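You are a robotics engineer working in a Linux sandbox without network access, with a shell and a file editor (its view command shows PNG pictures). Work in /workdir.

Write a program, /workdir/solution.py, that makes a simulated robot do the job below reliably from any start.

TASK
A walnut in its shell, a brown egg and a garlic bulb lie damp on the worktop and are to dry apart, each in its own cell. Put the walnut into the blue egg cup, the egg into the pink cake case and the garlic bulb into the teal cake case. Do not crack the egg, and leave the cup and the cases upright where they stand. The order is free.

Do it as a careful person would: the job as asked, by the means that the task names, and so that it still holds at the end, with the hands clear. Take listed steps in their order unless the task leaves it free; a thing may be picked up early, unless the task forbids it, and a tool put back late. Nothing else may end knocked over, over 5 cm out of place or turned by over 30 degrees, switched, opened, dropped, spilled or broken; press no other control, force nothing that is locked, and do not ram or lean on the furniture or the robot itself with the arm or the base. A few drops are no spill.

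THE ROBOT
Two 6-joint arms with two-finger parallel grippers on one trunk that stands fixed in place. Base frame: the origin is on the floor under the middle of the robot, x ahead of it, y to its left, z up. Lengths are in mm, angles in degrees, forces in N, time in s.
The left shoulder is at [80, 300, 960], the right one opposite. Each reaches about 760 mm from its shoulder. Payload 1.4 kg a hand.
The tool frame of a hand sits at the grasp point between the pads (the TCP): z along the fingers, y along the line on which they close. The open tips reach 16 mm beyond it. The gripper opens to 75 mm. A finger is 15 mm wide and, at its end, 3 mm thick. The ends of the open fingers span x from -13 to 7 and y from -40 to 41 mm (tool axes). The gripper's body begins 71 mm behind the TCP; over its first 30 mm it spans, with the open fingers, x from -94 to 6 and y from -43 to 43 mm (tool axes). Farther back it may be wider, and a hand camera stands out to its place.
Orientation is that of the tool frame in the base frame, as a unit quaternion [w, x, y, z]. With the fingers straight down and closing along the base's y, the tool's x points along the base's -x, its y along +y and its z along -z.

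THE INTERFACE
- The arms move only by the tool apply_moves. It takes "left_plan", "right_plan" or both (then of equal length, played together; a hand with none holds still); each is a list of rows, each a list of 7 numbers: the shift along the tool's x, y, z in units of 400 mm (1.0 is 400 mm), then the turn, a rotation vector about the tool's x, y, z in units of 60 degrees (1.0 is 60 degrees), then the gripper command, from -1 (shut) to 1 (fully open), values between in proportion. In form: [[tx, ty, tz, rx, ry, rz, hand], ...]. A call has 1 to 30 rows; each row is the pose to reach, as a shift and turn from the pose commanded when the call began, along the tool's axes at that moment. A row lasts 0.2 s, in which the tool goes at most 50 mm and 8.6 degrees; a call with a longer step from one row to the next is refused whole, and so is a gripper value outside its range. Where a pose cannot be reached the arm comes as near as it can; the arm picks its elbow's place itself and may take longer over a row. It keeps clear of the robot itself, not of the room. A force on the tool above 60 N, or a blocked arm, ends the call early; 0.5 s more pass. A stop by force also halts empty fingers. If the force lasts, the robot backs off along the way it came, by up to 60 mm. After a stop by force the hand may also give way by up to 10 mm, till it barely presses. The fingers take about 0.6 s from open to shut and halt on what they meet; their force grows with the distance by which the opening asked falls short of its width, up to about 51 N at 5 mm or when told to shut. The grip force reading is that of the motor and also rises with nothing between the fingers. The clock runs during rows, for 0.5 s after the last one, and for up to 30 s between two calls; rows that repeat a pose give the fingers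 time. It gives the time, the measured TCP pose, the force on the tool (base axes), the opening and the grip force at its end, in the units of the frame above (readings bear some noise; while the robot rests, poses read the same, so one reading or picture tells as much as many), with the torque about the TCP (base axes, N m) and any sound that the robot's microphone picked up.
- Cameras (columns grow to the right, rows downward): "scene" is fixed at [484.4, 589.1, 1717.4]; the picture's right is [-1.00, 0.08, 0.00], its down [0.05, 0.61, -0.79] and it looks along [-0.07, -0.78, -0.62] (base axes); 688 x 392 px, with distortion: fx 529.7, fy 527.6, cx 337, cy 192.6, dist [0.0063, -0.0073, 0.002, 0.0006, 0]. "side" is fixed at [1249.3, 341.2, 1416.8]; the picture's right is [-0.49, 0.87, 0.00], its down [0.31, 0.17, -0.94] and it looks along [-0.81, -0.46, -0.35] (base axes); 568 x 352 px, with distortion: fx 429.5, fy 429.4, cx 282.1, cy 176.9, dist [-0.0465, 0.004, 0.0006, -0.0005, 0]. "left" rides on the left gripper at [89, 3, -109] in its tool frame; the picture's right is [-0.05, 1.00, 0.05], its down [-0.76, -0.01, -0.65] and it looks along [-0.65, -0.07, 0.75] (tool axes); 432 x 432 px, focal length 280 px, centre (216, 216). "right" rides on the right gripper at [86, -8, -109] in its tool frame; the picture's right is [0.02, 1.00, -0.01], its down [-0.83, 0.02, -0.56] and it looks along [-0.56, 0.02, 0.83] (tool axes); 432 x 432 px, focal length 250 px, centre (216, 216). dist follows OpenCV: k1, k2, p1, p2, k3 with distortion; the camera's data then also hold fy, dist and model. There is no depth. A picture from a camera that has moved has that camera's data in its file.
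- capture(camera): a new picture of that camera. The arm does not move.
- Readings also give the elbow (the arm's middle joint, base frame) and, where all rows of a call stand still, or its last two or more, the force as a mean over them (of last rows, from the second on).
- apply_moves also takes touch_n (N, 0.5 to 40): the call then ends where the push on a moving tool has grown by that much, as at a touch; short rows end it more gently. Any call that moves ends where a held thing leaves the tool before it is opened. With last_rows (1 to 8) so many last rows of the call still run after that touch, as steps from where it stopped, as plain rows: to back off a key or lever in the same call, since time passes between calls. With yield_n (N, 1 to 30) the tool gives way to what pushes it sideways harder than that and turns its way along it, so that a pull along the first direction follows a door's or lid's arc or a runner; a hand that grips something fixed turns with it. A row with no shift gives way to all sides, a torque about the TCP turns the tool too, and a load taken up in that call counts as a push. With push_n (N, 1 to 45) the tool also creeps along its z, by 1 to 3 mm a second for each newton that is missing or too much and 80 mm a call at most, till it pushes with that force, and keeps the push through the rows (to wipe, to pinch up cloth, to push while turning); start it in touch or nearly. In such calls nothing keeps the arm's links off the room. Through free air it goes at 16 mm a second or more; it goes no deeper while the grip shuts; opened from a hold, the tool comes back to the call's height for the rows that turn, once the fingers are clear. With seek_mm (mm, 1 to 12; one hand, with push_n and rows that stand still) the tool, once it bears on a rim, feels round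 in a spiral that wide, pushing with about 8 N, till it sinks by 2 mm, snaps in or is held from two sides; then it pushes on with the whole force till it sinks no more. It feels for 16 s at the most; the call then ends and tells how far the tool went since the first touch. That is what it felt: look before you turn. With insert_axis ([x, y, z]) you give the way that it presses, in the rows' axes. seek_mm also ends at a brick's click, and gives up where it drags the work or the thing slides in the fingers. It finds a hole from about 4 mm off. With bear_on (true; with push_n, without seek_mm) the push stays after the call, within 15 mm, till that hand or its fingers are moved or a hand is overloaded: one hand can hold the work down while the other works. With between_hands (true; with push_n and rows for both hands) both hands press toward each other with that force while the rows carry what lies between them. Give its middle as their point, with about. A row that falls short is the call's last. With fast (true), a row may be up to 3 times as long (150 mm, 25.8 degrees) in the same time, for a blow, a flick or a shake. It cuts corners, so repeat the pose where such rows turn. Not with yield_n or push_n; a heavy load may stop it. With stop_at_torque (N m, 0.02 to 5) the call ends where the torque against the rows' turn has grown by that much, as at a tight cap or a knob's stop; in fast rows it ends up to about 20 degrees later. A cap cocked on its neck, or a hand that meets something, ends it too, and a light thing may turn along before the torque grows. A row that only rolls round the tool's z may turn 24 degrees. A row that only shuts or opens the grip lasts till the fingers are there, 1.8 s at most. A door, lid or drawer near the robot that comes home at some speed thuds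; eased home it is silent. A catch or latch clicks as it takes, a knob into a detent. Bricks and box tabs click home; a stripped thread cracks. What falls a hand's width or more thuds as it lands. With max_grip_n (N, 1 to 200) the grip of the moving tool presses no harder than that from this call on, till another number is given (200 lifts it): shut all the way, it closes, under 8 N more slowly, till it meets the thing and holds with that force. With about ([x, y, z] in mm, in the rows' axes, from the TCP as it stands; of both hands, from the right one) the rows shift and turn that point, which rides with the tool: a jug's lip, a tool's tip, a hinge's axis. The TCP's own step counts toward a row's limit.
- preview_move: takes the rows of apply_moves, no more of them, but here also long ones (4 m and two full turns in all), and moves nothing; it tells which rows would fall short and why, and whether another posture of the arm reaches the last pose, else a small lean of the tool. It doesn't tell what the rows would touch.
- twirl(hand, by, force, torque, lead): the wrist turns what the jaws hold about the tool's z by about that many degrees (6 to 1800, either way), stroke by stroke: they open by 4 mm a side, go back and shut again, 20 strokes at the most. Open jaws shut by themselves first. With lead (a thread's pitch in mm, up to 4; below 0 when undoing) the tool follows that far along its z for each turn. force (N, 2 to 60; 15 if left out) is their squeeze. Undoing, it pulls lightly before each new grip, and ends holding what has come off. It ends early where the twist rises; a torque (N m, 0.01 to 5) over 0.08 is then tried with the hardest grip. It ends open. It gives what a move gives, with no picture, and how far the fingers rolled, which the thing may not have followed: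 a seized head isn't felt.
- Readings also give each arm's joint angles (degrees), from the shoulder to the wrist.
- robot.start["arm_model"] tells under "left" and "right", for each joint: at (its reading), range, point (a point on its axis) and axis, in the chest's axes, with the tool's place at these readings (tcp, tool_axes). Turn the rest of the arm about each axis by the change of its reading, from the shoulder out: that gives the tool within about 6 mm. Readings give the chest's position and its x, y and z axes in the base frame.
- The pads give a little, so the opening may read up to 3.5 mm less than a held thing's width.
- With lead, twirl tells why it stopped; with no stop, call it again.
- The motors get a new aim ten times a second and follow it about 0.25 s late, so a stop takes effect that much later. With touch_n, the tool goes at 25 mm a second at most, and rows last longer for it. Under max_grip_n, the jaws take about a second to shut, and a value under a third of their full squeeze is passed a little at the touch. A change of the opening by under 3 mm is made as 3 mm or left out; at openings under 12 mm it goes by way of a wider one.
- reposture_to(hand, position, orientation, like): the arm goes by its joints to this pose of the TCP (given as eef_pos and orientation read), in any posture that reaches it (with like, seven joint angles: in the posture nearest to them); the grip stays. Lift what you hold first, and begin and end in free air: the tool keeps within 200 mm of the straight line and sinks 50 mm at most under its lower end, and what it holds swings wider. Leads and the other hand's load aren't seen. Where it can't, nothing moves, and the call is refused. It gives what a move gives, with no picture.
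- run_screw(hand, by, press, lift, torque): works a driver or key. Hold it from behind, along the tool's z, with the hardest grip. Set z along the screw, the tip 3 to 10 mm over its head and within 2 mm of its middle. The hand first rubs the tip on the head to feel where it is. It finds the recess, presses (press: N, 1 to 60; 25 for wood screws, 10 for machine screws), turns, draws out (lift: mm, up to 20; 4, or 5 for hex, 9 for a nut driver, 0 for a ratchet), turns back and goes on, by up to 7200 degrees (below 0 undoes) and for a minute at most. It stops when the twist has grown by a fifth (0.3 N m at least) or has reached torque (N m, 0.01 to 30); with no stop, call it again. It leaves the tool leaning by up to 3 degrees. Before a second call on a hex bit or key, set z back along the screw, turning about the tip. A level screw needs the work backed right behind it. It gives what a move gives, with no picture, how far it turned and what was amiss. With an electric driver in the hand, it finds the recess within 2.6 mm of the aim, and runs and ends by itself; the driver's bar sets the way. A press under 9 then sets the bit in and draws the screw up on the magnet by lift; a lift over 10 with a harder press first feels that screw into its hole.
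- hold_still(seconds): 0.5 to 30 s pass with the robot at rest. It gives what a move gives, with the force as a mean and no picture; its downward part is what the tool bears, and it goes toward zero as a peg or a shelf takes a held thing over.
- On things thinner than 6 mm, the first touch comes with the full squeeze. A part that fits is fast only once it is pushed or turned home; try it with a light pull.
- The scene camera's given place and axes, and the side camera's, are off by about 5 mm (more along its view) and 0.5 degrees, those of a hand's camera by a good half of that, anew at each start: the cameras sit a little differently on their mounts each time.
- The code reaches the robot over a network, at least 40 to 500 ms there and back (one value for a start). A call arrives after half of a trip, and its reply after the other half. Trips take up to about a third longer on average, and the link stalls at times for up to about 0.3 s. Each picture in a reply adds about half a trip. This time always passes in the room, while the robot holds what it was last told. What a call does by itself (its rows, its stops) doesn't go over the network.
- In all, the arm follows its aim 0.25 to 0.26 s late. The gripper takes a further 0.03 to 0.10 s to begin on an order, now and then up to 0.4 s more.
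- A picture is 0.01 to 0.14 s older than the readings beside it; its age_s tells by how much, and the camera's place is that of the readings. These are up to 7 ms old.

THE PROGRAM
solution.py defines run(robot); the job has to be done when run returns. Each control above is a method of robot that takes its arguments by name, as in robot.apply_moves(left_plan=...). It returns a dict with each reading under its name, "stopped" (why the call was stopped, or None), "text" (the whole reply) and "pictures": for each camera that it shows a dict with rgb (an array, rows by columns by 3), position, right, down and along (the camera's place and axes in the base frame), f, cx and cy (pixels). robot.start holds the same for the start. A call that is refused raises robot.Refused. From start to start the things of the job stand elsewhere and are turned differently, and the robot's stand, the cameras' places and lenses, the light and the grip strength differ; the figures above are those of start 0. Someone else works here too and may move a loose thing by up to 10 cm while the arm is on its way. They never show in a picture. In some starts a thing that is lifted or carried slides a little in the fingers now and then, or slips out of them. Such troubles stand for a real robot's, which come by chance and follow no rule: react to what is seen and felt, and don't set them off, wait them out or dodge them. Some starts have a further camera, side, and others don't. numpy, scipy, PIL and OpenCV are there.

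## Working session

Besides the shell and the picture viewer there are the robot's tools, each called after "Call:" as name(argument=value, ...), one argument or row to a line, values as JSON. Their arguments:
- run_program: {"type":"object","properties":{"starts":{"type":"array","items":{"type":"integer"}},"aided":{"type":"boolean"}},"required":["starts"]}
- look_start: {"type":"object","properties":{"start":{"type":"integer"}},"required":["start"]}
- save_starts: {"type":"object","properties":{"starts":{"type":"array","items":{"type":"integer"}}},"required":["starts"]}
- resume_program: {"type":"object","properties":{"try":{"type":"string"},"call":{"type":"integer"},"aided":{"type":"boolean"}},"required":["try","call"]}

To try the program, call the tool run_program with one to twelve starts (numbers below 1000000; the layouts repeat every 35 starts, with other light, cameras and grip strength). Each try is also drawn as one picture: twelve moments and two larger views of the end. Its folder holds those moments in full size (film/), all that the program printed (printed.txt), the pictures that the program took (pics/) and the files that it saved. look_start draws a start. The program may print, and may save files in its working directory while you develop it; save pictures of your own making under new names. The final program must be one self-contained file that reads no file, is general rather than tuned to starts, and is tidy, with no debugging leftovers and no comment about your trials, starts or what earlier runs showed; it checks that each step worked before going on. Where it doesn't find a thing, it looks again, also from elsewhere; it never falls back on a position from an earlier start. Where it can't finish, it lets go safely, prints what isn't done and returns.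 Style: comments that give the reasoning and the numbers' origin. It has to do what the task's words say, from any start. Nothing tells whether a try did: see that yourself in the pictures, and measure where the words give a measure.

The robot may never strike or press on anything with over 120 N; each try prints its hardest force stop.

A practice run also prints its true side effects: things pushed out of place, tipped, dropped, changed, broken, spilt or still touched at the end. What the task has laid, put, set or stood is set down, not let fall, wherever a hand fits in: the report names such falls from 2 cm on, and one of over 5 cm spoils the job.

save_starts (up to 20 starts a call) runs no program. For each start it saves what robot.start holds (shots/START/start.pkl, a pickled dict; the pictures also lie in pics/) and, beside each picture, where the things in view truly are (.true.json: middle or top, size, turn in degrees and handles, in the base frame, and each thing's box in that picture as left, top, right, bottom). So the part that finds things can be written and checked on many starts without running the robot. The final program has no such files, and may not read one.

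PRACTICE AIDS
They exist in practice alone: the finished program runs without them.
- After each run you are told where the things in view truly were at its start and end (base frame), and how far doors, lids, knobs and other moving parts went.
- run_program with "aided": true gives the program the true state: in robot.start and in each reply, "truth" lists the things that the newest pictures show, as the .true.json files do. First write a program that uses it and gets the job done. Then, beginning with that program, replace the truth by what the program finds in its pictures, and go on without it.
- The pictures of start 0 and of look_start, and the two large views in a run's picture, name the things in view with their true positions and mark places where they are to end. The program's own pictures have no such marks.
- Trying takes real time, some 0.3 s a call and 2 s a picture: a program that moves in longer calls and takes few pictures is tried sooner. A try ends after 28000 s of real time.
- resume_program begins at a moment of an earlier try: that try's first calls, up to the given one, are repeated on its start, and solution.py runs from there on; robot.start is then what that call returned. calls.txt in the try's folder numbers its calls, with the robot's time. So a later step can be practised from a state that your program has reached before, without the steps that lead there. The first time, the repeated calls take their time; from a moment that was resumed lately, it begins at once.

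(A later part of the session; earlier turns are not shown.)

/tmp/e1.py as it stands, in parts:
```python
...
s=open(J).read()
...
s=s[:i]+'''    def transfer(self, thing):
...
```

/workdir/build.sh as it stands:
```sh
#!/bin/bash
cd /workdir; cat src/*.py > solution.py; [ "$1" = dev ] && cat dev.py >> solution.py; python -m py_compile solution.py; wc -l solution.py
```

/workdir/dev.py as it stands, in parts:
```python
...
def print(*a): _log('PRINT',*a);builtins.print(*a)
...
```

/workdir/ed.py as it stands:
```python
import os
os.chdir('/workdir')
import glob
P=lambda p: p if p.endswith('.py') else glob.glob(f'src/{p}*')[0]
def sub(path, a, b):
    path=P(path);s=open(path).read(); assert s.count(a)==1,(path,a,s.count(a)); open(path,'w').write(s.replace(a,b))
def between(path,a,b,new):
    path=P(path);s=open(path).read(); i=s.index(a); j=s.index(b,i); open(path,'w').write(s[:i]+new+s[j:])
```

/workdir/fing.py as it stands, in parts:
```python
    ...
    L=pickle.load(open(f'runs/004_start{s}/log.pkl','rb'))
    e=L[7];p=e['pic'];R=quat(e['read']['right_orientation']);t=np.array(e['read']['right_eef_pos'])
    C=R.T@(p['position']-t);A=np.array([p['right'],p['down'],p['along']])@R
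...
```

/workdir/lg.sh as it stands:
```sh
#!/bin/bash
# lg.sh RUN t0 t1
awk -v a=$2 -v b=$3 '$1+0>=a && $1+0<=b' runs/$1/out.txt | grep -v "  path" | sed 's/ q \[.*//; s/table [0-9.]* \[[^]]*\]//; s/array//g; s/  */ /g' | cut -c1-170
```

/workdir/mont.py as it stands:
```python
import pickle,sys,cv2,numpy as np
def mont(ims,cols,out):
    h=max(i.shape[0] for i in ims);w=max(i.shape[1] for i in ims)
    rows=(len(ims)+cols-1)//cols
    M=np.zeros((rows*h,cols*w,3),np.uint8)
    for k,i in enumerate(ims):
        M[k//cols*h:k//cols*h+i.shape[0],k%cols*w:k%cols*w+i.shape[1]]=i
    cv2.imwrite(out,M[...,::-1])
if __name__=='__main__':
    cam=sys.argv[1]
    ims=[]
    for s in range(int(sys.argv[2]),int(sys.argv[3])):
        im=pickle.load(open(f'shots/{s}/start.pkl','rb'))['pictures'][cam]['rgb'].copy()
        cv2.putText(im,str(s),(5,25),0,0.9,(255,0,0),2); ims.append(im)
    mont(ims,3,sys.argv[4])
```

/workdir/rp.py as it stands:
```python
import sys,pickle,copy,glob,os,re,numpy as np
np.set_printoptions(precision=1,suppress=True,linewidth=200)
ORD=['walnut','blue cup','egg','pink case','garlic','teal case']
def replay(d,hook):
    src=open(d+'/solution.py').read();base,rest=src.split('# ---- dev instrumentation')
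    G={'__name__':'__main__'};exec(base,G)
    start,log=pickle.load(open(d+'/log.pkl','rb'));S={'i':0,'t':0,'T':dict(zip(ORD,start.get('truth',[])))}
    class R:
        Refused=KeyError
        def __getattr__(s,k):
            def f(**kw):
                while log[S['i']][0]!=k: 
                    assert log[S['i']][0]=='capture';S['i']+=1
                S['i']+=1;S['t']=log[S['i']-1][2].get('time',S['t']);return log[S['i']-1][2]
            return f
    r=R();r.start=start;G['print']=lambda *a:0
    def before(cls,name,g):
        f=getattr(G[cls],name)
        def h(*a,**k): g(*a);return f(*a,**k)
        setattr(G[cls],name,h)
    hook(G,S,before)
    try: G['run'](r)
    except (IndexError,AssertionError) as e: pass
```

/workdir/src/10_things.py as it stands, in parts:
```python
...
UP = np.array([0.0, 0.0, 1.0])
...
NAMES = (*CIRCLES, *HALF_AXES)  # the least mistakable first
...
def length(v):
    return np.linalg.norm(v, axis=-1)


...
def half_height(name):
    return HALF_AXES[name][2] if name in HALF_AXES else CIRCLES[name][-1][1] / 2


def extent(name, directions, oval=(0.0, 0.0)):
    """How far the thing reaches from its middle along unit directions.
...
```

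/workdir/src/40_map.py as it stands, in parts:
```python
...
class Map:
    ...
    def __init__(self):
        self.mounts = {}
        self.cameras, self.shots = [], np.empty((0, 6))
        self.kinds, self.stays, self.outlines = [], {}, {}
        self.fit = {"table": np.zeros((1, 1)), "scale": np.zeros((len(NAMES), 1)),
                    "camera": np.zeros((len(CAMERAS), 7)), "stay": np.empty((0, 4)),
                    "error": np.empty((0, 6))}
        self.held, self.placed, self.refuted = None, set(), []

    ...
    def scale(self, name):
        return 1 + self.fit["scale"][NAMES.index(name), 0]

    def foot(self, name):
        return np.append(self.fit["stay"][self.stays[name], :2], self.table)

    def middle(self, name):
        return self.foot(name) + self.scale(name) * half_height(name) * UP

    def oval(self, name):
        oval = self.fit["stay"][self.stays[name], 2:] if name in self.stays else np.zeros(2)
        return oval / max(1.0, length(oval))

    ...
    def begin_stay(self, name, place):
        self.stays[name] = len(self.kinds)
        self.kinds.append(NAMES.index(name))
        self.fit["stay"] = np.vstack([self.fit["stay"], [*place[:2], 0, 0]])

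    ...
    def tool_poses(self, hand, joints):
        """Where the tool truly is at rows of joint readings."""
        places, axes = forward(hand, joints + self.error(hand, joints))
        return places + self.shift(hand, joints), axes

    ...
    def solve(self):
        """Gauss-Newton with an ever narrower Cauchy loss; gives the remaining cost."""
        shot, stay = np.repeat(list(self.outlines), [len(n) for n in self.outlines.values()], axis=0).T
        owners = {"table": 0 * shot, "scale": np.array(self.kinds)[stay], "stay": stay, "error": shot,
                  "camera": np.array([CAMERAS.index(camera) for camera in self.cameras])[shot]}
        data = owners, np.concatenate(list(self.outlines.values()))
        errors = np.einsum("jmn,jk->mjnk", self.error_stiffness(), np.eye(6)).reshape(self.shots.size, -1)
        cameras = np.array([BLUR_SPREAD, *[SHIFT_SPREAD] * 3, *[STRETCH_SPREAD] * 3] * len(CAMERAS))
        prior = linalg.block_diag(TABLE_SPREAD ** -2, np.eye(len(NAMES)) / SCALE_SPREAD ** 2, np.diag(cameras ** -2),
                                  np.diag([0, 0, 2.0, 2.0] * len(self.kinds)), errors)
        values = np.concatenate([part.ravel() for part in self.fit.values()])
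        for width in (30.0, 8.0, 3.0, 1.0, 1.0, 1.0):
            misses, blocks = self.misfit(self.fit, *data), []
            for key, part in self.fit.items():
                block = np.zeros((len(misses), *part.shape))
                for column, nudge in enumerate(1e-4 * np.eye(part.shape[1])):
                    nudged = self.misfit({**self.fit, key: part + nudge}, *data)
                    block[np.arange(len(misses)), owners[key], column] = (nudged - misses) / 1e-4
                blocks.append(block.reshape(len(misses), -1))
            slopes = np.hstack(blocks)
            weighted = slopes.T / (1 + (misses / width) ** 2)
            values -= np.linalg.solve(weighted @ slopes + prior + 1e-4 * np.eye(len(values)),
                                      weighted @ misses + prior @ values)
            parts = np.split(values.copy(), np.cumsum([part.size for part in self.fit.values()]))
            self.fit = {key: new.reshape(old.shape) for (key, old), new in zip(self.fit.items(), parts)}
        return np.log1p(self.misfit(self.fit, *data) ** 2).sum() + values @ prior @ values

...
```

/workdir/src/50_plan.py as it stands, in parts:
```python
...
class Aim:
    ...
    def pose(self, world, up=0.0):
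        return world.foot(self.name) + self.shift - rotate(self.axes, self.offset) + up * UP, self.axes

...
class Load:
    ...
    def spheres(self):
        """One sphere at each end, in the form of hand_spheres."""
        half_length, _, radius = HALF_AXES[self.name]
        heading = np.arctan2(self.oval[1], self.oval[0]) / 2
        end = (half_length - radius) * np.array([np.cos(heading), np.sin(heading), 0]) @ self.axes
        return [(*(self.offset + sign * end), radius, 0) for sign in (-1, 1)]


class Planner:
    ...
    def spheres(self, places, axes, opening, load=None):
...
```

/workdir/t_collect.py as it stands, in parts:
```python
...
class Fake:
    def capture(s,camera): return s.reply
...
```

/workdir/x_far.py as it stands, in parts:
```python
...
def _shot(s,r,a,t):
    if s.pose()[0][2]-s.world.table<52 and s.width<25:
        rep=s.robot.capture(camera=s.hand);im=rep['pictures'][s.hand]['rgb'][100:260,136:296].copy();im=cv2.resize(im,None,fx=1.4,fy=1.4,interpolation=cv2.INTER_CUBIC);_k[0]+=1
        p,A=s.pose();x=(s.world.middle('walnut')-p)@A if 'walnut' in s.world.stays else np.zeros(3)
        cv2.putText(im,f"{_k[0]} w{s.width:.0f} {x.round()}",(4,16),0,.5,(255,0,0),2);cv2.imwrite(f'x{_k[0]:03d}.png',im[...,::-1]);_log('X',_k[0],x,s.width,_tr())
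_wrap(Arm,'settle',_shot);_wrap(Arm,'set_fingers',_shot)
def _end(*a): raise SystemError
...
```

View /workdir/v/a.png

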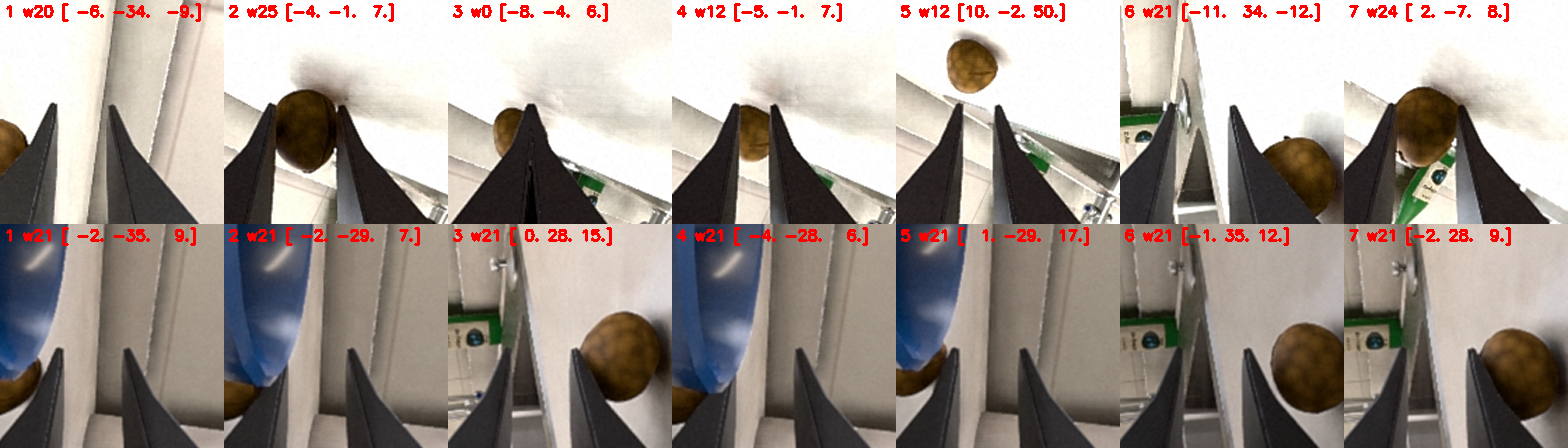

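```bash
cd /workdir && awk '$2>69 && $2<80' runs/043_start381/calls.txt; ./lg.sh 043_start381 108 215 | grep -E "fingers|STROKE|grasp" | cut -c1-120; ./lg.sh 043_start86 50 66 | cut -c1-120;  awk '$2>50 && $2<66' runs/043_start86/calls.txt; for d in runs/0*_start86; do echo $d $(grep -o "lnut@[0-9,/-]*" $d/out.txt | head -3); done
cat > solution.py <<'E'
import numpy as np
def run(robot):
    w=robot.start['right_gripper_width']
    def tr(r): return [(t['centre'],t.get('tilt')) for t in r.get('truth',[]) if t['name']=='walnut']
    print(w,tr(robot.start),[t for t in robot.start.get('truth',[]) if t['name']=='walnut'])
    for k in range(4):
        w-=3.1
        r=robot.apply_moves(right_plan=[[0,0,0,0,0,0,2*w/75-1]],max_grip_n=7)
        c=robot.capture(camera='right')
        print(round(w,1),r['right_gripper_width'],r['right_gripper_force'],tr(c))
E
```

```text
42 69.8 s apply_moves
43 70.9 s apply_moves
44 72.5 s apply_moves
45 74.0 s apply_moves
46 74.4 s capture
47 76.8 s apply_moves
48 77.2 s capture
49 79.0 s apply_moves
50 79.4 s capture
113 STROKE [719.1 -76.5 65.4] lnut@746,-53,16/104
116 PLAN grasp walnut right r 729 [ 10.3 61.4 -37.1 2.7 0. 12. 8.6] slope 32 w 30.0 strain [0.] gaps [-0. 47.5]
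120 PLAN grasp walnut right r 728 [ 11.8 61.3 -37.1 3.1 0. 11.3 9.6] slope 32 w 30.0 strain [-0.] gaps [ 0. 47.]
131 fingers (np.float64(37.00543141573391),) 36.3 0.1 tcp [730.1 -58.1 24.9] 
138 fingers (np.float64(33.90543141573391),) 33.2 0.0 tcp [734.7 -55.5 18.4] lnut@746,-52,16/104
140 fingers (np.float64(30.805431415733906),) 30.1 0.1 tcp [735.4 -56.7 17.4] lnut@746,-47,16/104
141 fingers (np.float64(27.705431415733905),) 27.2 0.0 tcp [735.5 -56.3 16.8] lnut@746,-46,16/104
143 fingers (np.float64(24.605431415733904),) 23.9 0.0 tcp [734.8 -56.2 16.2] lnut@745,-43,16/104
146 fingers (0,) 0.0 0.1 tcp [731.7 -57.1 10.2] lnut@748,-40,16/104
146 PRINT Setback: the fingers shut to 0 mm on the walnut, not to 30.
148 fingers (12.0,) 12.0 0.1 tcp [734.4 -57.2 14.3] 
168 PLAN grasp walnut right r 732 [ 12.1 61.4 -37.3 2.8 0. 11.8 9.9] slope 32 w 30.3 strain [0.] gaps [ 0. 52.3]
173 PLAN grasp walnut right r 731 [ 10.9 61.4 -37. 3.1 0. 11.2 10.7] slope 32 w 30.4 strain [0.] gaps [ 0. 52.8]
183 fingers (np.float64(37.35658350948273),) 37.4 0.1 tcp [729.1 -53.8 32.7] 
191 fingers (np.float64(34.25658350948273),) 34.3 0.0 tcp [730.4 -52. 18.4] 
192 fingers (np.float64(31.15658350948273),) 31.2 0.1 tcp [729.8 -51.9 17.8] 
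193 fingers (np.float64(28.056583509482728),) 28.1 0.1 tcp [730.3 -51.4 17.2] 
194 fingers (np.float64(24.956583509482726),) 25.1 0.2 tcp [731.1 -51.9 16.2] lnut@749,-38,16/104
196 fingers (0,) 0.0 33.8 tcp [728.7 -52.5 10. ] lnut@750,-37,16/104
196 PRINT Setback: the fingers shut to 0 mm on the walnut, not to 30.
198 fingers (12.0,) 11.9 0.1 tcp [731.7 -54.3 13.5] 
53 VIEW 11 right wb.... {'egg': ([ 618.1, -201.9])} 
53 PLAN look walnut right r 781 [ 1. 49.8 -113.1 7.5 0. 126. ] slope 45 w 75.0 strain [0.] gaps [52.7 53.3]
55 VIEW 12 right wb.... 
55 PLAN grasp walnut right r 780 [-13.8 72.6 64.9 9. 0. 17.7 7. ] slope 60 w 28.6 strain [0.] gaps [ 0. 24.1]
55 PLAN cover walnut right r 780 [-13.4 80.6 90. 4.5] slope 81 w 20.0 strain [-0.] gaps [10.1 7. ]
64 VIEW 13 right w..... {'walnut': ([848.7, -87.1])} lnut@848,-91,14/0
64 PRINT Setback: the walnut is beyond the right arm's reach.
36 52.6 s apply_moves
37 52.9 s capture
38 54.7 s apply_moves
39 55.0 s capture
40 63.5 s apply_moves
41 64.5 s apply_moves
42 64.8 s capture
runs/019_start86 lnut@797,-51,14/0 lnut@798,-51,14/0 lnut@799,-52,14/0
runs/020_start86
runs/021_start86
runs/022_start86
runs/023_start86
runs/025_start86 lnut@797,-50,14/0 lnut@803,-59,14/0 lnut@805,-60,14/0
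runs/028_start86
runs/029_start86 lnut@797,-48,14/0 lnut@798,-46,14/0 lnut@798,-45,14/0
runs/030_start86 lnut@795,-50,15/7 lnut@792,-51,16/18 lnut@789,-52,16/28
runs/031_start86 lnut@798,-47,14/0 lnut@798,-46,14/0 lnut@799,-46,14/0
runs/043_start86 lnut@848,-91,14/0grep: runs/020_start86/out.txt: No such file or directory
grep: runs/021_start86/out.txt: No such file or directory
grep: runs/022_start86/out.txt: No such file or directory
```

Call:
resume_program(
  try="043_start381",
  call=45,
  aided=true,
)

```text
start 381: the program ran to its end; ended at 82 s after 8 calls; force stops 0; side effects: none; picture: runs/044_start381/film.png
truly, at the start (base frame, mm): walnut middle [768.0, -69.0, 932.0], turned 34.0 degrees; egg cup middle [465.0, 86.0, 942.0], turned -171.0 degrees; egg middle [586.0, -250.0, 938.0], turned -122.0 degrees; silicone cake case middle [456.0, -205.0, 933.0], turned -63.0 degrees; garlic middle [485.0, -404.0, 937.0], turned -117.0 degrees; silicone cake case middle [601.0, -443.0, 933.0], turned 140.0 degrees; dishwasher start button middle [312.0, -405.0, 779.0], slid to -0.0 (shut 0.0, open 2.0); dishwasher program dial middle [317.0, -155.0, 785.0], turned to 0.0 degrees (shut 0.0, open 240.0); checked tea towel middle [382.0, 211.0, 607.0], its own corners [[389.0, 308.0, 361.0], [384.0, 115.0, 354.0], [383.0, 106.0, 537.0], [394.0, 305.0, 536.0]], 4% lying open; right sink cupboard door middle [459.0, 319.0, 509.0], turned to 0.0 degrees (shut 0.0, open 80.0); dishwasher door middle [358.0, -243.0, 475.0], turned to -0.0 degrees (shut 0.0, open 88.0)
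truly, at the end (base frame, mm): walnut middle [776.0, -43.0, 929.0], turned 48.0 degrees; egg cup middle [465.0, 86.0, 942.0], turned -171.0 degrees; egg middle [586.0, -250.0, 938.0], turned -122.0 degrees; silicone cake case middle [456.0, -205.0, 933.0], turned -63.0 degrees; garlic middle [485.0, -404.0, 937.0], turned -117.0 degrees; silicone cake case middle [601.0, -443.0, 933.0], turned 140.0 degrees; green tea jar middle [843.0, -448.0, 975.0], turned -106.0 degrees; kitchen roll middle [978.0, -363.0, 1030.0], turned -61.0 degrees; plug middle [964.0, 214.0, 934.0], turned -83.0 degrees; dishwasher program dial middle [317.0, -155.0, 785.0], turned to 0.0 degrees (shut 0.0, open 240.0); checked tea towel middle [382.0, 211.0, 607.0], its own corners [[389.0, 308.0, 361.0], [384.0, 115.0, 354.0], [383.0, 106.0, 537.0], [394.0, 305.0, 536.0]], 4% lying open
truly, parts that move: dishwasher start button slides from 0 (shut) to 2 (open) mm: -0 at the start, -0 to -0 on the way, -0 at the end; dishwasher program dial turns from 0 (shut) to 240 (open) degrees: 0 at the start, 0 to 0 on the way, 0 at the end; right sink cupboard door turns from 0 (shut) to 80 (open) degrees: 0 at the start, 0 to 0 on the way, 0 at the end; dishwasher door turns from 0 (shut) to 88 (open) degrees: -0 at the start, -0 to -0 on the way, -0 at the end
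24.6 [([736.0, -74.0, 934.0], 114)] [{'name': 'walnut', 'centre': [736.0, -74.0, 934.0], 'size': [34.0, 29.0, 29.0], 'yaw': 157.0, 'tilt': 114, 'foot_top_z': [908.0, 959.0]}]
21.5 21.6 0.1 [([776.0, -43.0, 929.0], 120)]
18.4 18.3 0.0 [([776.0, -43.0, 929.0], 120)]
15.3 15.4 0.0 [([776.0, -43.0, 929.0], 120)]
12.2 12.3 0.0 [([776.0, -43.0, 929.0], 120)]
```

```bash
cd /workdir && ls runs/044_start381/pics runs/044_start381/film; ls runs/043_start381/pics | grep png | tr '\n' ' '; python -c "
import cv2,glob
from mont import mont
f=sorted(glob.glob('runs/043_start381/pics/*right.png'))
ims=[cv2.resize(cv2.imread(x)[100:280,116:296,::-1],None,fx=1.6,fy=1.6,interpolation=cv2.INTER_CUBIC) for x in f[6:14]+sorted(glob.glob('runs/044_start381/pics/*right.png'))[-8:-6]]
mont(ims,5,'v/a.png')"
```

```text
runs/044_start381/film:
00_0s.png
01_7s.png
02_15s.png
03_32s.png
04_39s.png
05_46s.png
06_51s.png
07_57s.png
08_62s.png
09_74s.png
10_79s.png
11_82s.png

runs/044_start381/pics:
059_right.json
059_right.png
061_right.json
061_right.png
064_right.json
064_right.png
066_right.json
066_right.png
000_left.png 000_right.png 000_scene.png 000_side.png 008_scene.png 009_side.png 012_right.png 014_right.png 018_right.png 023_right.png 025_right.png 030_right.png 032_right.png 037_right.png 041_right.png 045_right.png 049_right.png 057_right.png 059_right.png 062_right.png 065_right.png 069_scene.png 070_side.png 073_right.png 075_right.png 078_right.png 081_right.png 085_right.png 089_right.png 092_right.png 096_right.png 100_right.png 103_right.png 107_right.png 114_right.png 116_right.png 118_right.png 125_scene.png 126_side.png 128_right.png 131_right.png 133_right.png 138_right.png 140_right.png 144_right.png 146_right.png 154_right.png 157_right.png 163_scene.png 164_side.png 
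```

View /workdir/v/a.png

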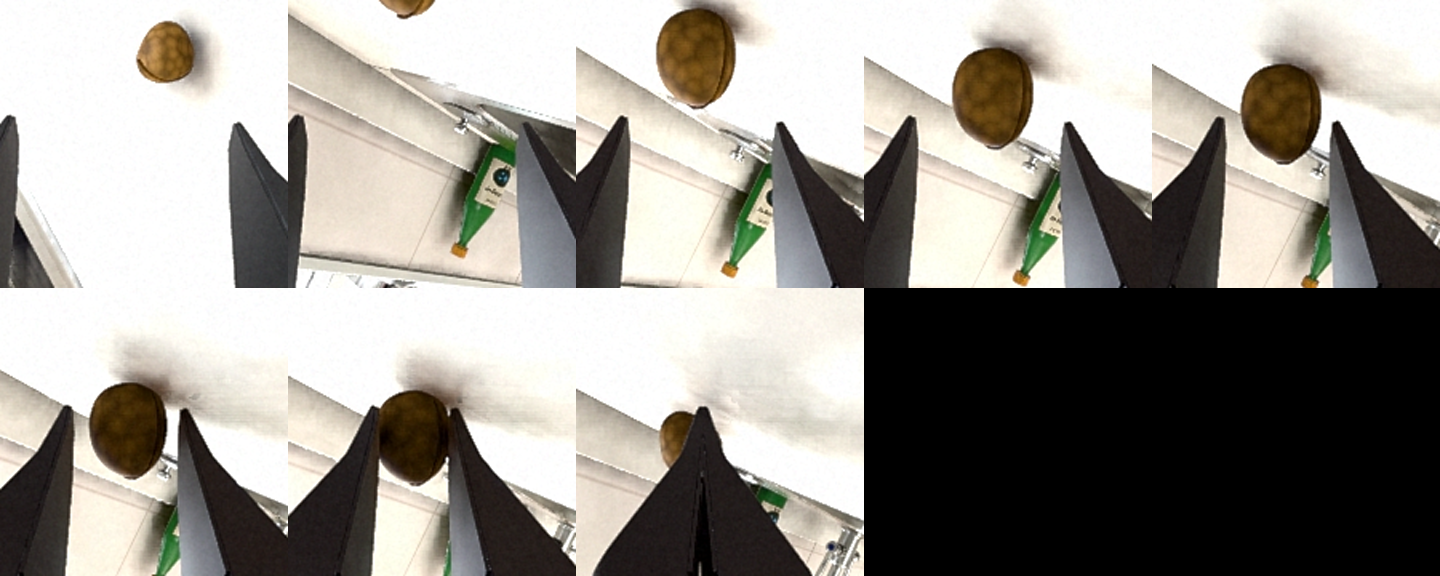

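```bash
cd /workdir && ls runs/043_start86/film; cat > t_86.py <<'E'
from rp import *
def hook(G,S,before):
    def pl(s,path):
        if 54<S['t']<56:
            P,A=s.world.tool_poses(s.hand,path);pts,rad=s.plan.spheres(P,A,20.)
            d=G['length'](pts-s.world.middle('walnut'))-rad-17
            for q,p,g,k in list(zip(path,P,d.min(1),d.argmin(1)))[::2]: print(q,p-s.world.foot('walnut'),round(g),k)
            print(len(rad))
    before('Arm','play',pl)
replay('runs/043_start86',hook)
import pickle
st,log=pickle.load(open('runs/043_start86/log.pkl','rb'))
for k,kw,r in log:
    if k=='apply_moves' and 54<r['time']<65: print(r['time'],r['right_joint angles'],r['right_eef_pos'],r['right_gripper_width'])
E
python t_86.py
```

```text
00_0s.png
01_9s.png
02_22s.png
03_27s.png
04_38s.png
05_53s.png
06_69s.png
07_75s.png
08_90s.png
09_91s.png
10_106s.png
11_108s.png
[  24.4   55.2   41.1   33.2    5.2 -105.6] [-94.  -25.4  96.3] 94 30
[ 24.   57.1  39.7  30.9   5.9 -92.2] [-88.6 -31.3  85.6] 86 0
[ 23.7  58.8  38.2  28.6   6.6 -78.9] [-84.3 -35.   76.3] 78 0
[ 23.3  60.5  36.8  26.3   7.3 -65.6] [-80.3 -36.4  67. ] 70 28
[ 23.   62.3  35.3  24.1   8.  -52.3] [-76.4 -35.6  58. ] 62 28
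[ 22.6  63.7  30.9  24.9   8.6 -39. ] [-73.9 -33.4  65. ] 62 29
[ 22.3  63.4  29.6  24.1   9.3 -25.8] [-73.1 -30.4  76.2] 65 31
[ 22.   63.3  29.6  22.2  10.  -12.7] [-71.  -25.9  81.2] 65 31
[21.6 62.4 29.6 20.8 10.7  0.4] [-69.3 -21.1  94.7] 74 30
[21.3 66.1 29.6 16.2 11.4 14. ] [-58.2 -12.6  67.5] 46 2
[21.  67.6 29.6 12.7 12.1 27.2] [-49.6  -6.   64.5] 35 3
[20.6 69.5 29.6  8.8 12.8 40.4] [-40.   -0.3  60.2] 23 3
[20.3 69.9 29.6  6.1 13.4 53.4] [-32.5   2.9  73. ] 28 3
[20.  70.9 29.6  3.6 14.1 66.7] [-25.2   3.9  79.1] 32 3
[19.6 73.1 29.6 -0.6 14.8 79.9] [-16.    3.3  77.3] 30 3
[19.3 80.9 19.6 -0.5 15.4 92. ] [-3.1  2.  69. ] 23 1
86
54.7 [24.5, 54.4, 0.0, 41.6, 34.1, 94.9, -110.7] [697.1, -70.2, 1007.6] 75.0
63.5 [19.7, 74.0, 0.0, 29.2, -2.2, 104.8, 86.3] [782.1, -42.1, 985.1] 21.0
64.5 [19.6, 79.6, 0.0, 21.3, -1.3, 105.2, 91.7] [790.0, -41.6, 979.6] 21.0
```

```bash
cd /workdir && cat > t_dur.py <<'E'
import pickle,glob,numpy as np
for d in sorted(glob.glob('runs/03[1-3]*')+glob.glob('runs/04[23]*')):
    try: st,log=pickle.load(open(d+'/log.pkl','rb'))
    except Exception as e: continue
    t=0
    for k,kw,r in log:
        if k=='apply_moves':
            h='right' if 'right_plan' in kw else 'left';p=np.array(kw[h+'_plan']);ex=r['time']-t-0.2*len(p)-.5
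            a=np.linalg.norm(p[:,3:6],axis=1).max()*60
            if len(p)>3 and (ex>1.9 or a>150): print(d[5:],r['time'],len(p),'extra',round(ex,1),'turn',round(a),'wrap',np.abs(np.diff(p[:,3:6],axis=0)).max()>2,r[h+'_joint angles'][3])
        t=r.get('time',t)
E
python t_dur.py | head -50
```

```text
031_start121 57.0 28 extra 1.4 turn 177 wrap True 68.7
031_start156 51.8 29 extra 1.3 turn 180 wrap True 71.3
031_start191 20.4 13 extra 2.0 turn 88 wrap False 44.5
031_start191 66.0 29 extra 2.0 turn 180 wrap True 72.9
031_start86 58.0 28 extra 1.5 turn 178 wrap True 65.8
032_start156 50.1 30 extra 0.6 turn 178 wrap True 41.9
032_start156 153.7 24 extra 1.6 turn 162 wrap False 26.7
032_start156 191.1 30 extra 0.5 turn 179 wrap True 42.4
032_start38 16.5 24 extra 1.0 turn 165 wrap False 43.2
032_start42 15.3 16 extra 1.9 turn 103 wrap False 45.2
032_start42 120.1 18 extra 2.0 turn 119 wrap False 35.4
032_start42 164.0 13 extra 2.2 turn 87 wrap False 32.4
032_start45 160.7 10 extra 2.0 turn 69 wrap False 34.4
032_start46 129.6 14 extra 2.1 turn 94 wrap False 35.4
032_start66 192.2 12 extra 2.0 turn 80 wrap False 22.9
033_start156 51.8 29 extra 1.5 turn 180 wrap True 73.1
033_start156 189.2 26 extra 0.6 turn 173 wrap False 43.7
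033_start156 193.4 9 extra 1.9 turn 58 wrap False 37.3
033_start226 22.1 13 extra 2.0 turn 84 wrap False 44.9
033_start226 71.7 28 extra 1.8 turn 178 wrap True 71.4
033_start226 122.2 20 extra 2.1 turn 132 wrap False 40.5
033_start226 129.3 10 extra 2.0 turn 65 wrap False 49.8
033_start226 169.8 20 extra 2.1 turn 132 wrap False 39.7
033_start226 177.1 12 extra 2.2 turn 76 wrap False 41.5
033_start226 235.4 7 extra 2.2 turn 42 wrap False 61.2
033_start226 285.6 17 extra 2.2 turn 113 wrap False 27.5
033_start226 336.8 8 extra 2.2 turn 39 wrap False 57.6
033_start48 132.4 23 extra 0.5 turn 153 wrap False 45.0
033_start54 118.3 24 extra 0.6 turn 162 wrap False 44.9
033_start58 22.4 23 extra 1.3 turn 151 wrap False 52.5
042_start381 81.8 24 extra 1.2 turn 158 wrap False 42.8
042_start381 86.2 9 extra 2.1 turn 60 wrap False 61.0
042_start381 141.4 12 extra 1.9 turn 33 wrap False 51.3
042_start381 147.8 24 extra 1.1 turn 158 wrap False 43.1
042_start381 152.2 9 extra 2.1 turn 57 wrap False 65.9
043_start156 52.6 30 extra 0.5 turn 178 wrap True 42.6
043_start156 62.2 30 extra 1.9 turn 179 wrap True 30.8
043_start156 80.2 30 extra 0.3 turn 180 wrap True 44.4
043_start156 105.5 30 extra 2.1 turn 179 wrap True 29.7
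043_start156 126.5 30 extra 0.4 turn 179 wrap True 43.6
043_start156 136.0 30 extra 2.0 turn 180 wrap True 31.7
043_start156 152.1 30 extra 0.3 turn 180 wrap True 42.5
043_start156 157.0 6 extra 2.2 turn 37 wrap False 22.0
043_start156 177.6 29 extra 1.7 turn 179 wrap True 70.4
043_start156 222.3 30 extra 0.7 turn 178 wrap True 43.6
043_start156 228.1 6 extra 2.9 turn 38 wrap False 22.5
043_start156 252.5 30 extra 2.3 turn 180 wrap True 30.0
043_start156 269.7 30 extra 0.3 turn 180 wrap True 42.2
043_start156 279.6 30 extra 2.4 turn 179 wrap True 29.8
043_start156 295.8 30 extra 0.3 turn 180 wrap True 42.5
```

```bash
cd /workdir && cp -r src old/src_roll && cp old/src_v1/* src/ && grep -n "oval\|half_height" src/*.py | cut -c1-190
```

```text
src/10_things.py:67:def half_height(name):
src/10_things.py:71:def extent(name, directions, oval=(0.0, 0.0)):
src/10_things.py:74:    oval is the cosine and sine of twice the long axis's heading. In this form
src/10_things.py:79:        return np.max([r * np.hypot(x, y) + (h - half_height(name)) * z
src/10_things.py:82:    lengthwise = oval[0] * (x * x - y * y) + oval[1] * 2 * x * y
src/30_vision.py:65:    def rim(self, name, middles, count, oval=(0.0, 0.0)):
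src/30_vision.py:71:        return spokes * extent(name, spokes, oval)[..., None]
src/30_vision.py:167:def outline(view, name, middle, oval):
src/30_vision.py:176:    spokes = view.project(middle + view.rim(name, middle, 144 if pointed else 72, oval)) - centre
src/40_map.py:51:        return self.foot(name) + self.scale(name) * half_height(name) * UP
src/40_map.py:53:    def oval(self, name):
src/40_map.py:54:        oval = self.fit["stay"][self.stays[name], 2:] if name in self.stays else np.zeros(2)
src/40_map.py:55:        return oval / max(1.0, length(oval))
src/40_map.py:58:        return 2 * self.scale(name) * extent(name, directions, self.oval(name))
src/40_map.py:125:        (table,), (scale,), (blur, *_), (x, y, *oval), _ = (fit[key][owners[key]].T for key in fit)
src/40_map.py:128:        reach = np.choose(kind, [extent(n, normals, oval) + half_height(n) * normals[:, 2] for n in NAMES])
src/40_map.py:170:            centre, radius = np.mean(feet, axis=0) + half_height(name) * UP, 520 if self.stays else 1000
src/40_map.py:196:                normals = outline(view, name, middle, self.oval(name))
src/40_map.py:203:                view.hide(middle + view.rim(name, middle, 16, self.oval(name)), 1)
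src/50_plan.py:94:    oval: np.ndarray
src/50_plan.py:99:        heading = np.arctan2(self.oval[1], self.oval[0]) / 2
src/50_plan.py:146:            size = CIRCLES[name][-1] if name in CIRCLES else (HALF_AXES[name][0], 2 * half_height(name))
src/50_plan.py:172:            return self.aim(name, half_height(name) * UP, choice[..., 3:], choice)
src/50_plan.py:223:        rim = 2 * half_height(cell) * self.world.scale(cell)
src/50_plan.py:252:            depth = world.scale(load.name) * extent(load.name, aim.axes[..., 2, :] @ load.axes.T, load.oval)
src/50_plan.py:287:                places[1:-1, 2] = self.world.table + half_height(load.name)
src/60_move.py:170:        place[2] = self.world.table + half_height(self.load.name) - axes[2] @ self.load.offset
src/60_move.py:207:        normals = outline(view, load.name, middle, load.oval) @ view.axes.T if score > 0.3 else []
src/60_move.py:209:            reach = self.world.scale(load.name) * extent(load.name, normals, load.oval)
src/60_move.py:216:        view.hide(middle + 1.1 * view.rim(load.name, middle, 16, load.oval))
src/70_job.py:127:        arm.load = Load(thing, (world.middle(thing) - place) @ axes * [1, 0, 1], axes, world.oval(thing))
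```

```bash
cd /workdir && python - <<'E'
from ed import *
sub('10','def extent(name, directions, oval=(0.0, 0.0)):','def extent(name, directions, oval=(0.0, 0.0, 0.0)):')
sub('10','''    oval is the cosine and sine of twice the long axis's heading. In this form
    the heading enters linearly, and (0, 0) stands for a heading not yet known.
''','''    oval is the cosine and sine of twice the long axis's heading, and its share
    that stands upright. In this form all three enter linearly, and zeros stand
    for a thing that lies with a heading not yet known.
''')
sub('10','oval[1] * 2 * x * y\n','oval[1] * 2 * x * y + oval[2] * (2 * z * z - x * x - y * y)\n')
sub('30','oval=(0.0, 0.0)','oval=(0.0, 0.0, 0.0)')
sub('40','self.scale(name) * half_height(name) * UP','self.scale(name) * extent(name, UP, self.oval(name)) * UP')
sub('40','''else np.zeros(2)
        return oval / max(1.0, length(oval))''','''else np.zeros(3)
        return oval / max(1.0, length(oval))''')
sub('40','np.empty((0, 4))','np.empty((0, 5))')
sub('40','[*place[:2], 0, 0]','[*place[:2], 0, 0, 0]')
sub('40','half_height(n) * normals[:, 2]','extent(n, UP, oval) * normals[:, 2]')
sub('40','''        prior = linalg''','''        # Only the walnut can come to rest on its blunt end.
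        stays = [(0, 0, 2, 2, 10 if NAMES[kind] == "walnut" else 1e6) for kind in self.kinds]
        prior = linalg''')
sub('40','np.diag([0, 0, 2.0, 2.0] * len(self.kinds))','np.diag(np.ravel(stays))')
E
./build.sh; cat > t_up.py <<'E'
from rp import *
from multiprocessing import Pool
N={'__name__':'__main__'};exec(open('solution.py').read(),N)
def one(d):
    out=[]
    def hook(G,S,before):
        def f(s,*a):
            w=s.world
            if 'walnut' not in w.stays or G['length'](w.middle('walnut')-s.pose()[0])>30 or S.get('n')==len(w.shots): return
            S['n']=len(w.shots)
            p,A=s.pose();m=N['Map']();m.__dict__.update(copy.deepcopy(w.__dict__))
            if m.fit['stay'].shape[1]==4: m.fit['stay']=np.c_[m.fit['stay'],np.zeros(len(m.kinds))]
            m.solve();m.solve();(P,),(B,)=m.tool_poses(s.hand,s.joints)
            out.append(f"{d[5:]} {S['t']:.0f} old {(w.middle('walnut')-p)@A} new {(m.middle('walnut')-P)@B} oval {m.fit['stay'][m.stays['walnut'],2:]} sc {w.scale('walnut'):.2f} {m.scale('walnut'):.2f}")
        before('Arm','scoop',f);before('Arm','set_fingers',lambda s,o:f(s) if o==0 else 0)
    try: replay(d,hook)
    except Exception as e: out.append(repr(e)[:50])
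    return out
if __name__=='__main__':
    ds=[x for a in sys.argv[1:] for x in sorted(glob.glob('runs/'+a+'*'))]
    for o in Pool(4).map(one,ds): print('\n'.join(o))
E
OMP_NUM_THREADS=1 timeout 570 python t_up.py 043_start381 042 031 032_start156 032_start66 033_start4 033_start5
```

```text
1438 solution.py
043_start381 66 old [0.6 0.9 8.2] new [-3.   1.2 13.7] oval [-0.8  0.7  0.5] sc 1.03 1.02
043_start381 135 old [ 5.3 -3.7 10.9] new [ 1.2 -4.  17.6] oval [-0.7  0.3  0.8] sc 1.06 1.03
043_start381 187 old [ 7.3 -3.9 15.8] new [ 3.3 -3.9 23.3] oval [-0.8  0.1  0.9] sc 1.07 1.03
042_start381 45 old [ 7.  -1.9 16.6] new [ 5.9 -1.8 18.9] oval [0.8 0.8 0.2] sc 1.02 1.02



031_start86 87 old [ 7.9 -0.9 20.6] new [ 8.  -1.  20.6] oval [ 1.2  0.1 -0.1] sc 0.99 1.00

032_start66 36 old [ 7.6 -2.1 15.1] new [ 6.9 -2.  16.6] oval [0.8 0.7 0.2] sc 1.02 1.01
032_start66 87 old [ 8.9  2.3 14.8] new [ 7.8  2.6 16.9] oval [0.2 0.8 0.3] sc 1.03 1.02
032_start66 202 old [-2.   1.1  8.3] new [-1.9  1.1  8.3] oval [ 1.1 -0.3  0.1] sc 1.04 1.03
033_start48 103 old [ 7.5  2.5 10.5] new [ 5.   3.  15.4] oval [ 0.4 -0.   0.6] sc 1.04 1.02
033_start48 144 old [-1.7  0.6  8.7] new [-1.2  0.6  8.2] oval [0.9 0.4 0.3] sc 1.04 1.03
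033_start49 31 old [ 2.3  0.5 11.2] new [ 2.1  0.6 11.5] oval [ 0.1 -0.8  0. ] sc 1.02 1.02
033_start49 148 old [-0.7 -2.8  7.2] new [-0.8 -2.8  7.3] oval [-1.   0.1 -0. ] sc 1.03 1.03
033_start50 61 old [ 4.4 -3.4  3.4] new [ 4.5 -3.4  3.3] oval [ 1.  -0.4 -0.1] sc 0.99 0.99
033_start50 94 old [ 3.9 -3.5  2.3] new [ 3.8 -3.4  2.1] oval [ 0.8 -0.9 -0.2] sc 0.98 0.99
033_start52 61 old [-1.8  1.9  9.8] new [-2.4  1.9 10.5] oval [-0.1 -0.7 -0.3] sc 0.95 0.96
033_start53 25 old [-0.4 -0.   8.9] new [-0.5 -0.   8.9] oval [ 0.7  0.9 -0. ] sc 1.00 1.00
033_start54 96 old [-1.4 -0.1  6.2] new [-1.3 -0.1  6.2] oval [-0.7 -1.3  0.1] sc 1.03 1.03
033_start54 130 old [-2.2  0.9  7.7] new [-2.4  0.9  7.7] oval [-0.5 -1.3 -0.1] sc 1.03 1.03
033_start55 26 old [ 2.2 -0.   9.6] new [ 2.  -0.  10.1] oval [-0.6  1.   0.1] sc 1.01 1.01
033_start58 148 old [-0.5  0.4  7.1] new [-0.6  0.4  7. ] oval [ 0.8 -0.8 -0.1] sc 0.99 0.99
```

```bash
cd /workdir && python - <<'E'
from ed import *
between('10','    lengthwise = ','\n\n\n# ----','''    level = x * x + y * y
    lying = (level + oval[0] * (x * x - y * y) + oval[1] * 2 * x * y) / 2
    return np.sqrt(np.abs(b * level + c * z * z + (a - b) * (lying + oval[2] * (z * z - lying))))''')
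sub('40','return oval / max(1.0, length(oval))','return np.append(oval[:2] / max(1.0, length(oval[:2])), oval[2])')
E
./build.sh; OMP_NUM_THREADS=1 timeout 570 python t_up.py 043_start381 042 032_start66 033_start48 033_start52; grep -E "lnut@|PRINT" runs/033_start48/out.txt | sed 's/table.*\]//' | cut -c1-130 | head -20
```

```text
1438 solution.py
043_start381 66 old [0.6 0.9 8.2] new [-3.   1.2 13.7] oval [-0.8  0.7  0.5] sc 1.03 1.02
043_start381 135 old [ 5.3 -3.7 10.9] new [ 1.2 -4.  17.6] oval [-0.7  0.3  0.8] sc 1.06 1.03
043_start381 187 old [ 7.3 -3.9 15.8] new [ 3.3 -3.9 23.3] oval [-0.8  0.1  0.9] sc 1.07 1.03
042_start381 45 old [ 7.  -1.9 16.6] new [ 5.9 -1.8 18.9] oval [0.8 0.8 0.2] sc 1.02 1.02
032_start66 36 old [ 7.6 -2.1 15.1] new [ 6.9 -2.  16.6] oval [0.8 0.7 0.2] sc 1.02 1.01
032_start66 87 old [ 8.9  2.3 14.8] new [ 7.8  2.6 16.9] oval [0.2 0.8 0.3] sc 1.03 1.02
032_start66 202 old [-2.   1.1  8.3] new [-1.9  1.1  8.3] oval [ 1.1 -0.3  0.1] sc 1.04 1.03
033_start48 103 old [ 7.5  2.5 10.5] new [ 5.   3.  15.4] oval [ 0.4 -0.   0.6] sc 1.04 1.02
033_start48 144 old [-1.7  0.6  8.7] new [-1.2  0.6  8.2] oval [0.9 0.4 0.3] sc 1.04 1.03
033_start52 61 old [-1.8  1.9  9.8] new [-2.4  1.9 10.5] oval [-0.1 -0.7 -0.3] sc 0.95 0.96
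82 VIEW 25 right w..... )} lnut@739,-43,15/35
86 VIEW 26 right w.....   lnut@739,-44,15/34
107   fingers (np.float64(28.66629002248211),) 30.1 0.3 tcp [736.  -35.4  22.3] lnut@741,-45,15/35
108   fingers (np.float64(25.566290022482107),) 28.2 10.0 tcp [736.7 -35.8  22.7] lnut@741,-46,15/35
111   settle err [-2.  -1.6 -3. ] Fz -0.7 lnut@735,-48,21/36
114   travel err [ 0.6  2.5 -3.8] lnut@587,-103,17/75
118   settle err [1.3 1.8 3.7] Fz -0.6 lnut@588,-104,17/76
119   fingers (34.7,) 34.7 0.1 tcp [592.3 -97.9  23.8] lnut@561,-101,16/17
120   fingers (31.500000000000004,) 31.6 0.1 tcp [591.6 -99.1  21.9] lnut@564,-103,15/1
123   settle err [-3.2 -3.8  3.4] Fz -2.6 lnut@562,-105,15/0
146   fingers (0,) 27.4 13.4 tcp [564.2 -98.2  21. ] lnut@562,-106,15/0
148   settle err [ 0.7  0.3 -1.5] Fz -0.2 lnut@559,-107,24/0
150   travel err [ -2.2 -89.6 -48.2] lnut@509,-1,23/8
153   travel err [ 1.5 -2.3  4.8] lnut@515,87,80/14
155   settle err [ 1.8  0.1 -0. ] Fz 2.2 lnut@515,89,69/13
157   settle err [ 2.4  2.5 -6.5] Fz -1.6 lnut@514,91,56/12
158   fingers (34.4,) 33.0 0.0 tcp [514.8  98.6  63.2] lnut@514,93,38/12  cup@514,91,25/1
159   fingers (29.8,) 29.9 0.0 tcp [513.9  97.6  63.5] lnut@514,92,37/12  cup@514,91,24/0
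161   settle err [-3.6 -3.1  2. ] Fz 3.0 lnut@510,90,36/7  cup@510,88,24/0Traceback (most recent call last):
  File "<stdin>", line 2, in <module>
  File "/workdir/ed.py", line 8, in between
    path=P(path);s=open(path).read(); i=s.index(a); j=s.index(b,i); open(path,'w').write(s[:i]+new+s[j:])
                                                      ~~~~~~~^^^^^
ValueError: substring not found
```

```bash
cd /workdir && python - <<'E'
from ed import *
between('10','    lengthwise = ','\n\n\n','''    level = x * x + y * y
    lying = (level + oval[0] * (x * x - y * y) + oval[1] * 2 * x * y) / 2
    return np.sqrt(np.abs(b * level + c * z * z + (a - b) * (lying + oval[2] * (z * z - lying))))''')
sub('40','return oval / max(1.0, length(oval))','return np.append(oval[:2] / max(1.0, length(oval[:2])), oval[2])')
E
./build.sh; OMP_NUM_THREADS=1 timeout 570 python t_up.py 043_start381 042 032_start66 033_start48 033_start52
```

```text
1439 solution.py
043_start381 66 old [0.6 0.9 8.2] new [-3.2  1.  13.8] oval [-1.   1.2  0.5] sc 1.03 1.02
043_start381 135 old [ 5.3 -3.7 10.9] new [ 0.8 -4.3 18. ] oval [-0.7  0.8  0.8] sc 1.06 1.03
043_start381 187 old [ 7.3 -3.9 15.8] new [ 3.2 -4.3 22.9] oval [-1.3  0.8  0.8] sc 1.07 1.03
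042_start381 45 old [ 7.  -1.9 16.6] new [ 6.  -1.8 18.4] oval [0.9 1.  0.2] sc 1.02 1.02
032_start66 36 old [ 7.6 -2.1 15.1] new [ 7.  -2.  16.2] oval [0.9 0.9 0.1] sc 1.02 1.02
032_start66 87 old [ 8.9  2.3 14.8] new [ 7.9  2.5 16.7] oval [0.3 1.1 0.2] sc 1.03 1.02
032_start66 202 old [-2.   1.1  8.3] new [-2.1  1.1  8.5] oval [ 1.2 -0.3  0. ] sc 1.04 1.04
033_start48 103 old [ 7.5  2.5 10.5] new [ 5.2  3.  15.1] oval [0.6 0.  0.6] sc 1.04 1.02
033_start48 144 old [-1.7  0.6  8.7] new [-1.4  0.6  8.4] oval [1.2 0.6 0.2] sc 1.04 1.03
033_start52 61 old [-1.8  1.9  9.8] new [-2.4  1.8 10.5] oval [-0.  -0.6 -0.3] sc 0.95 0.96
```

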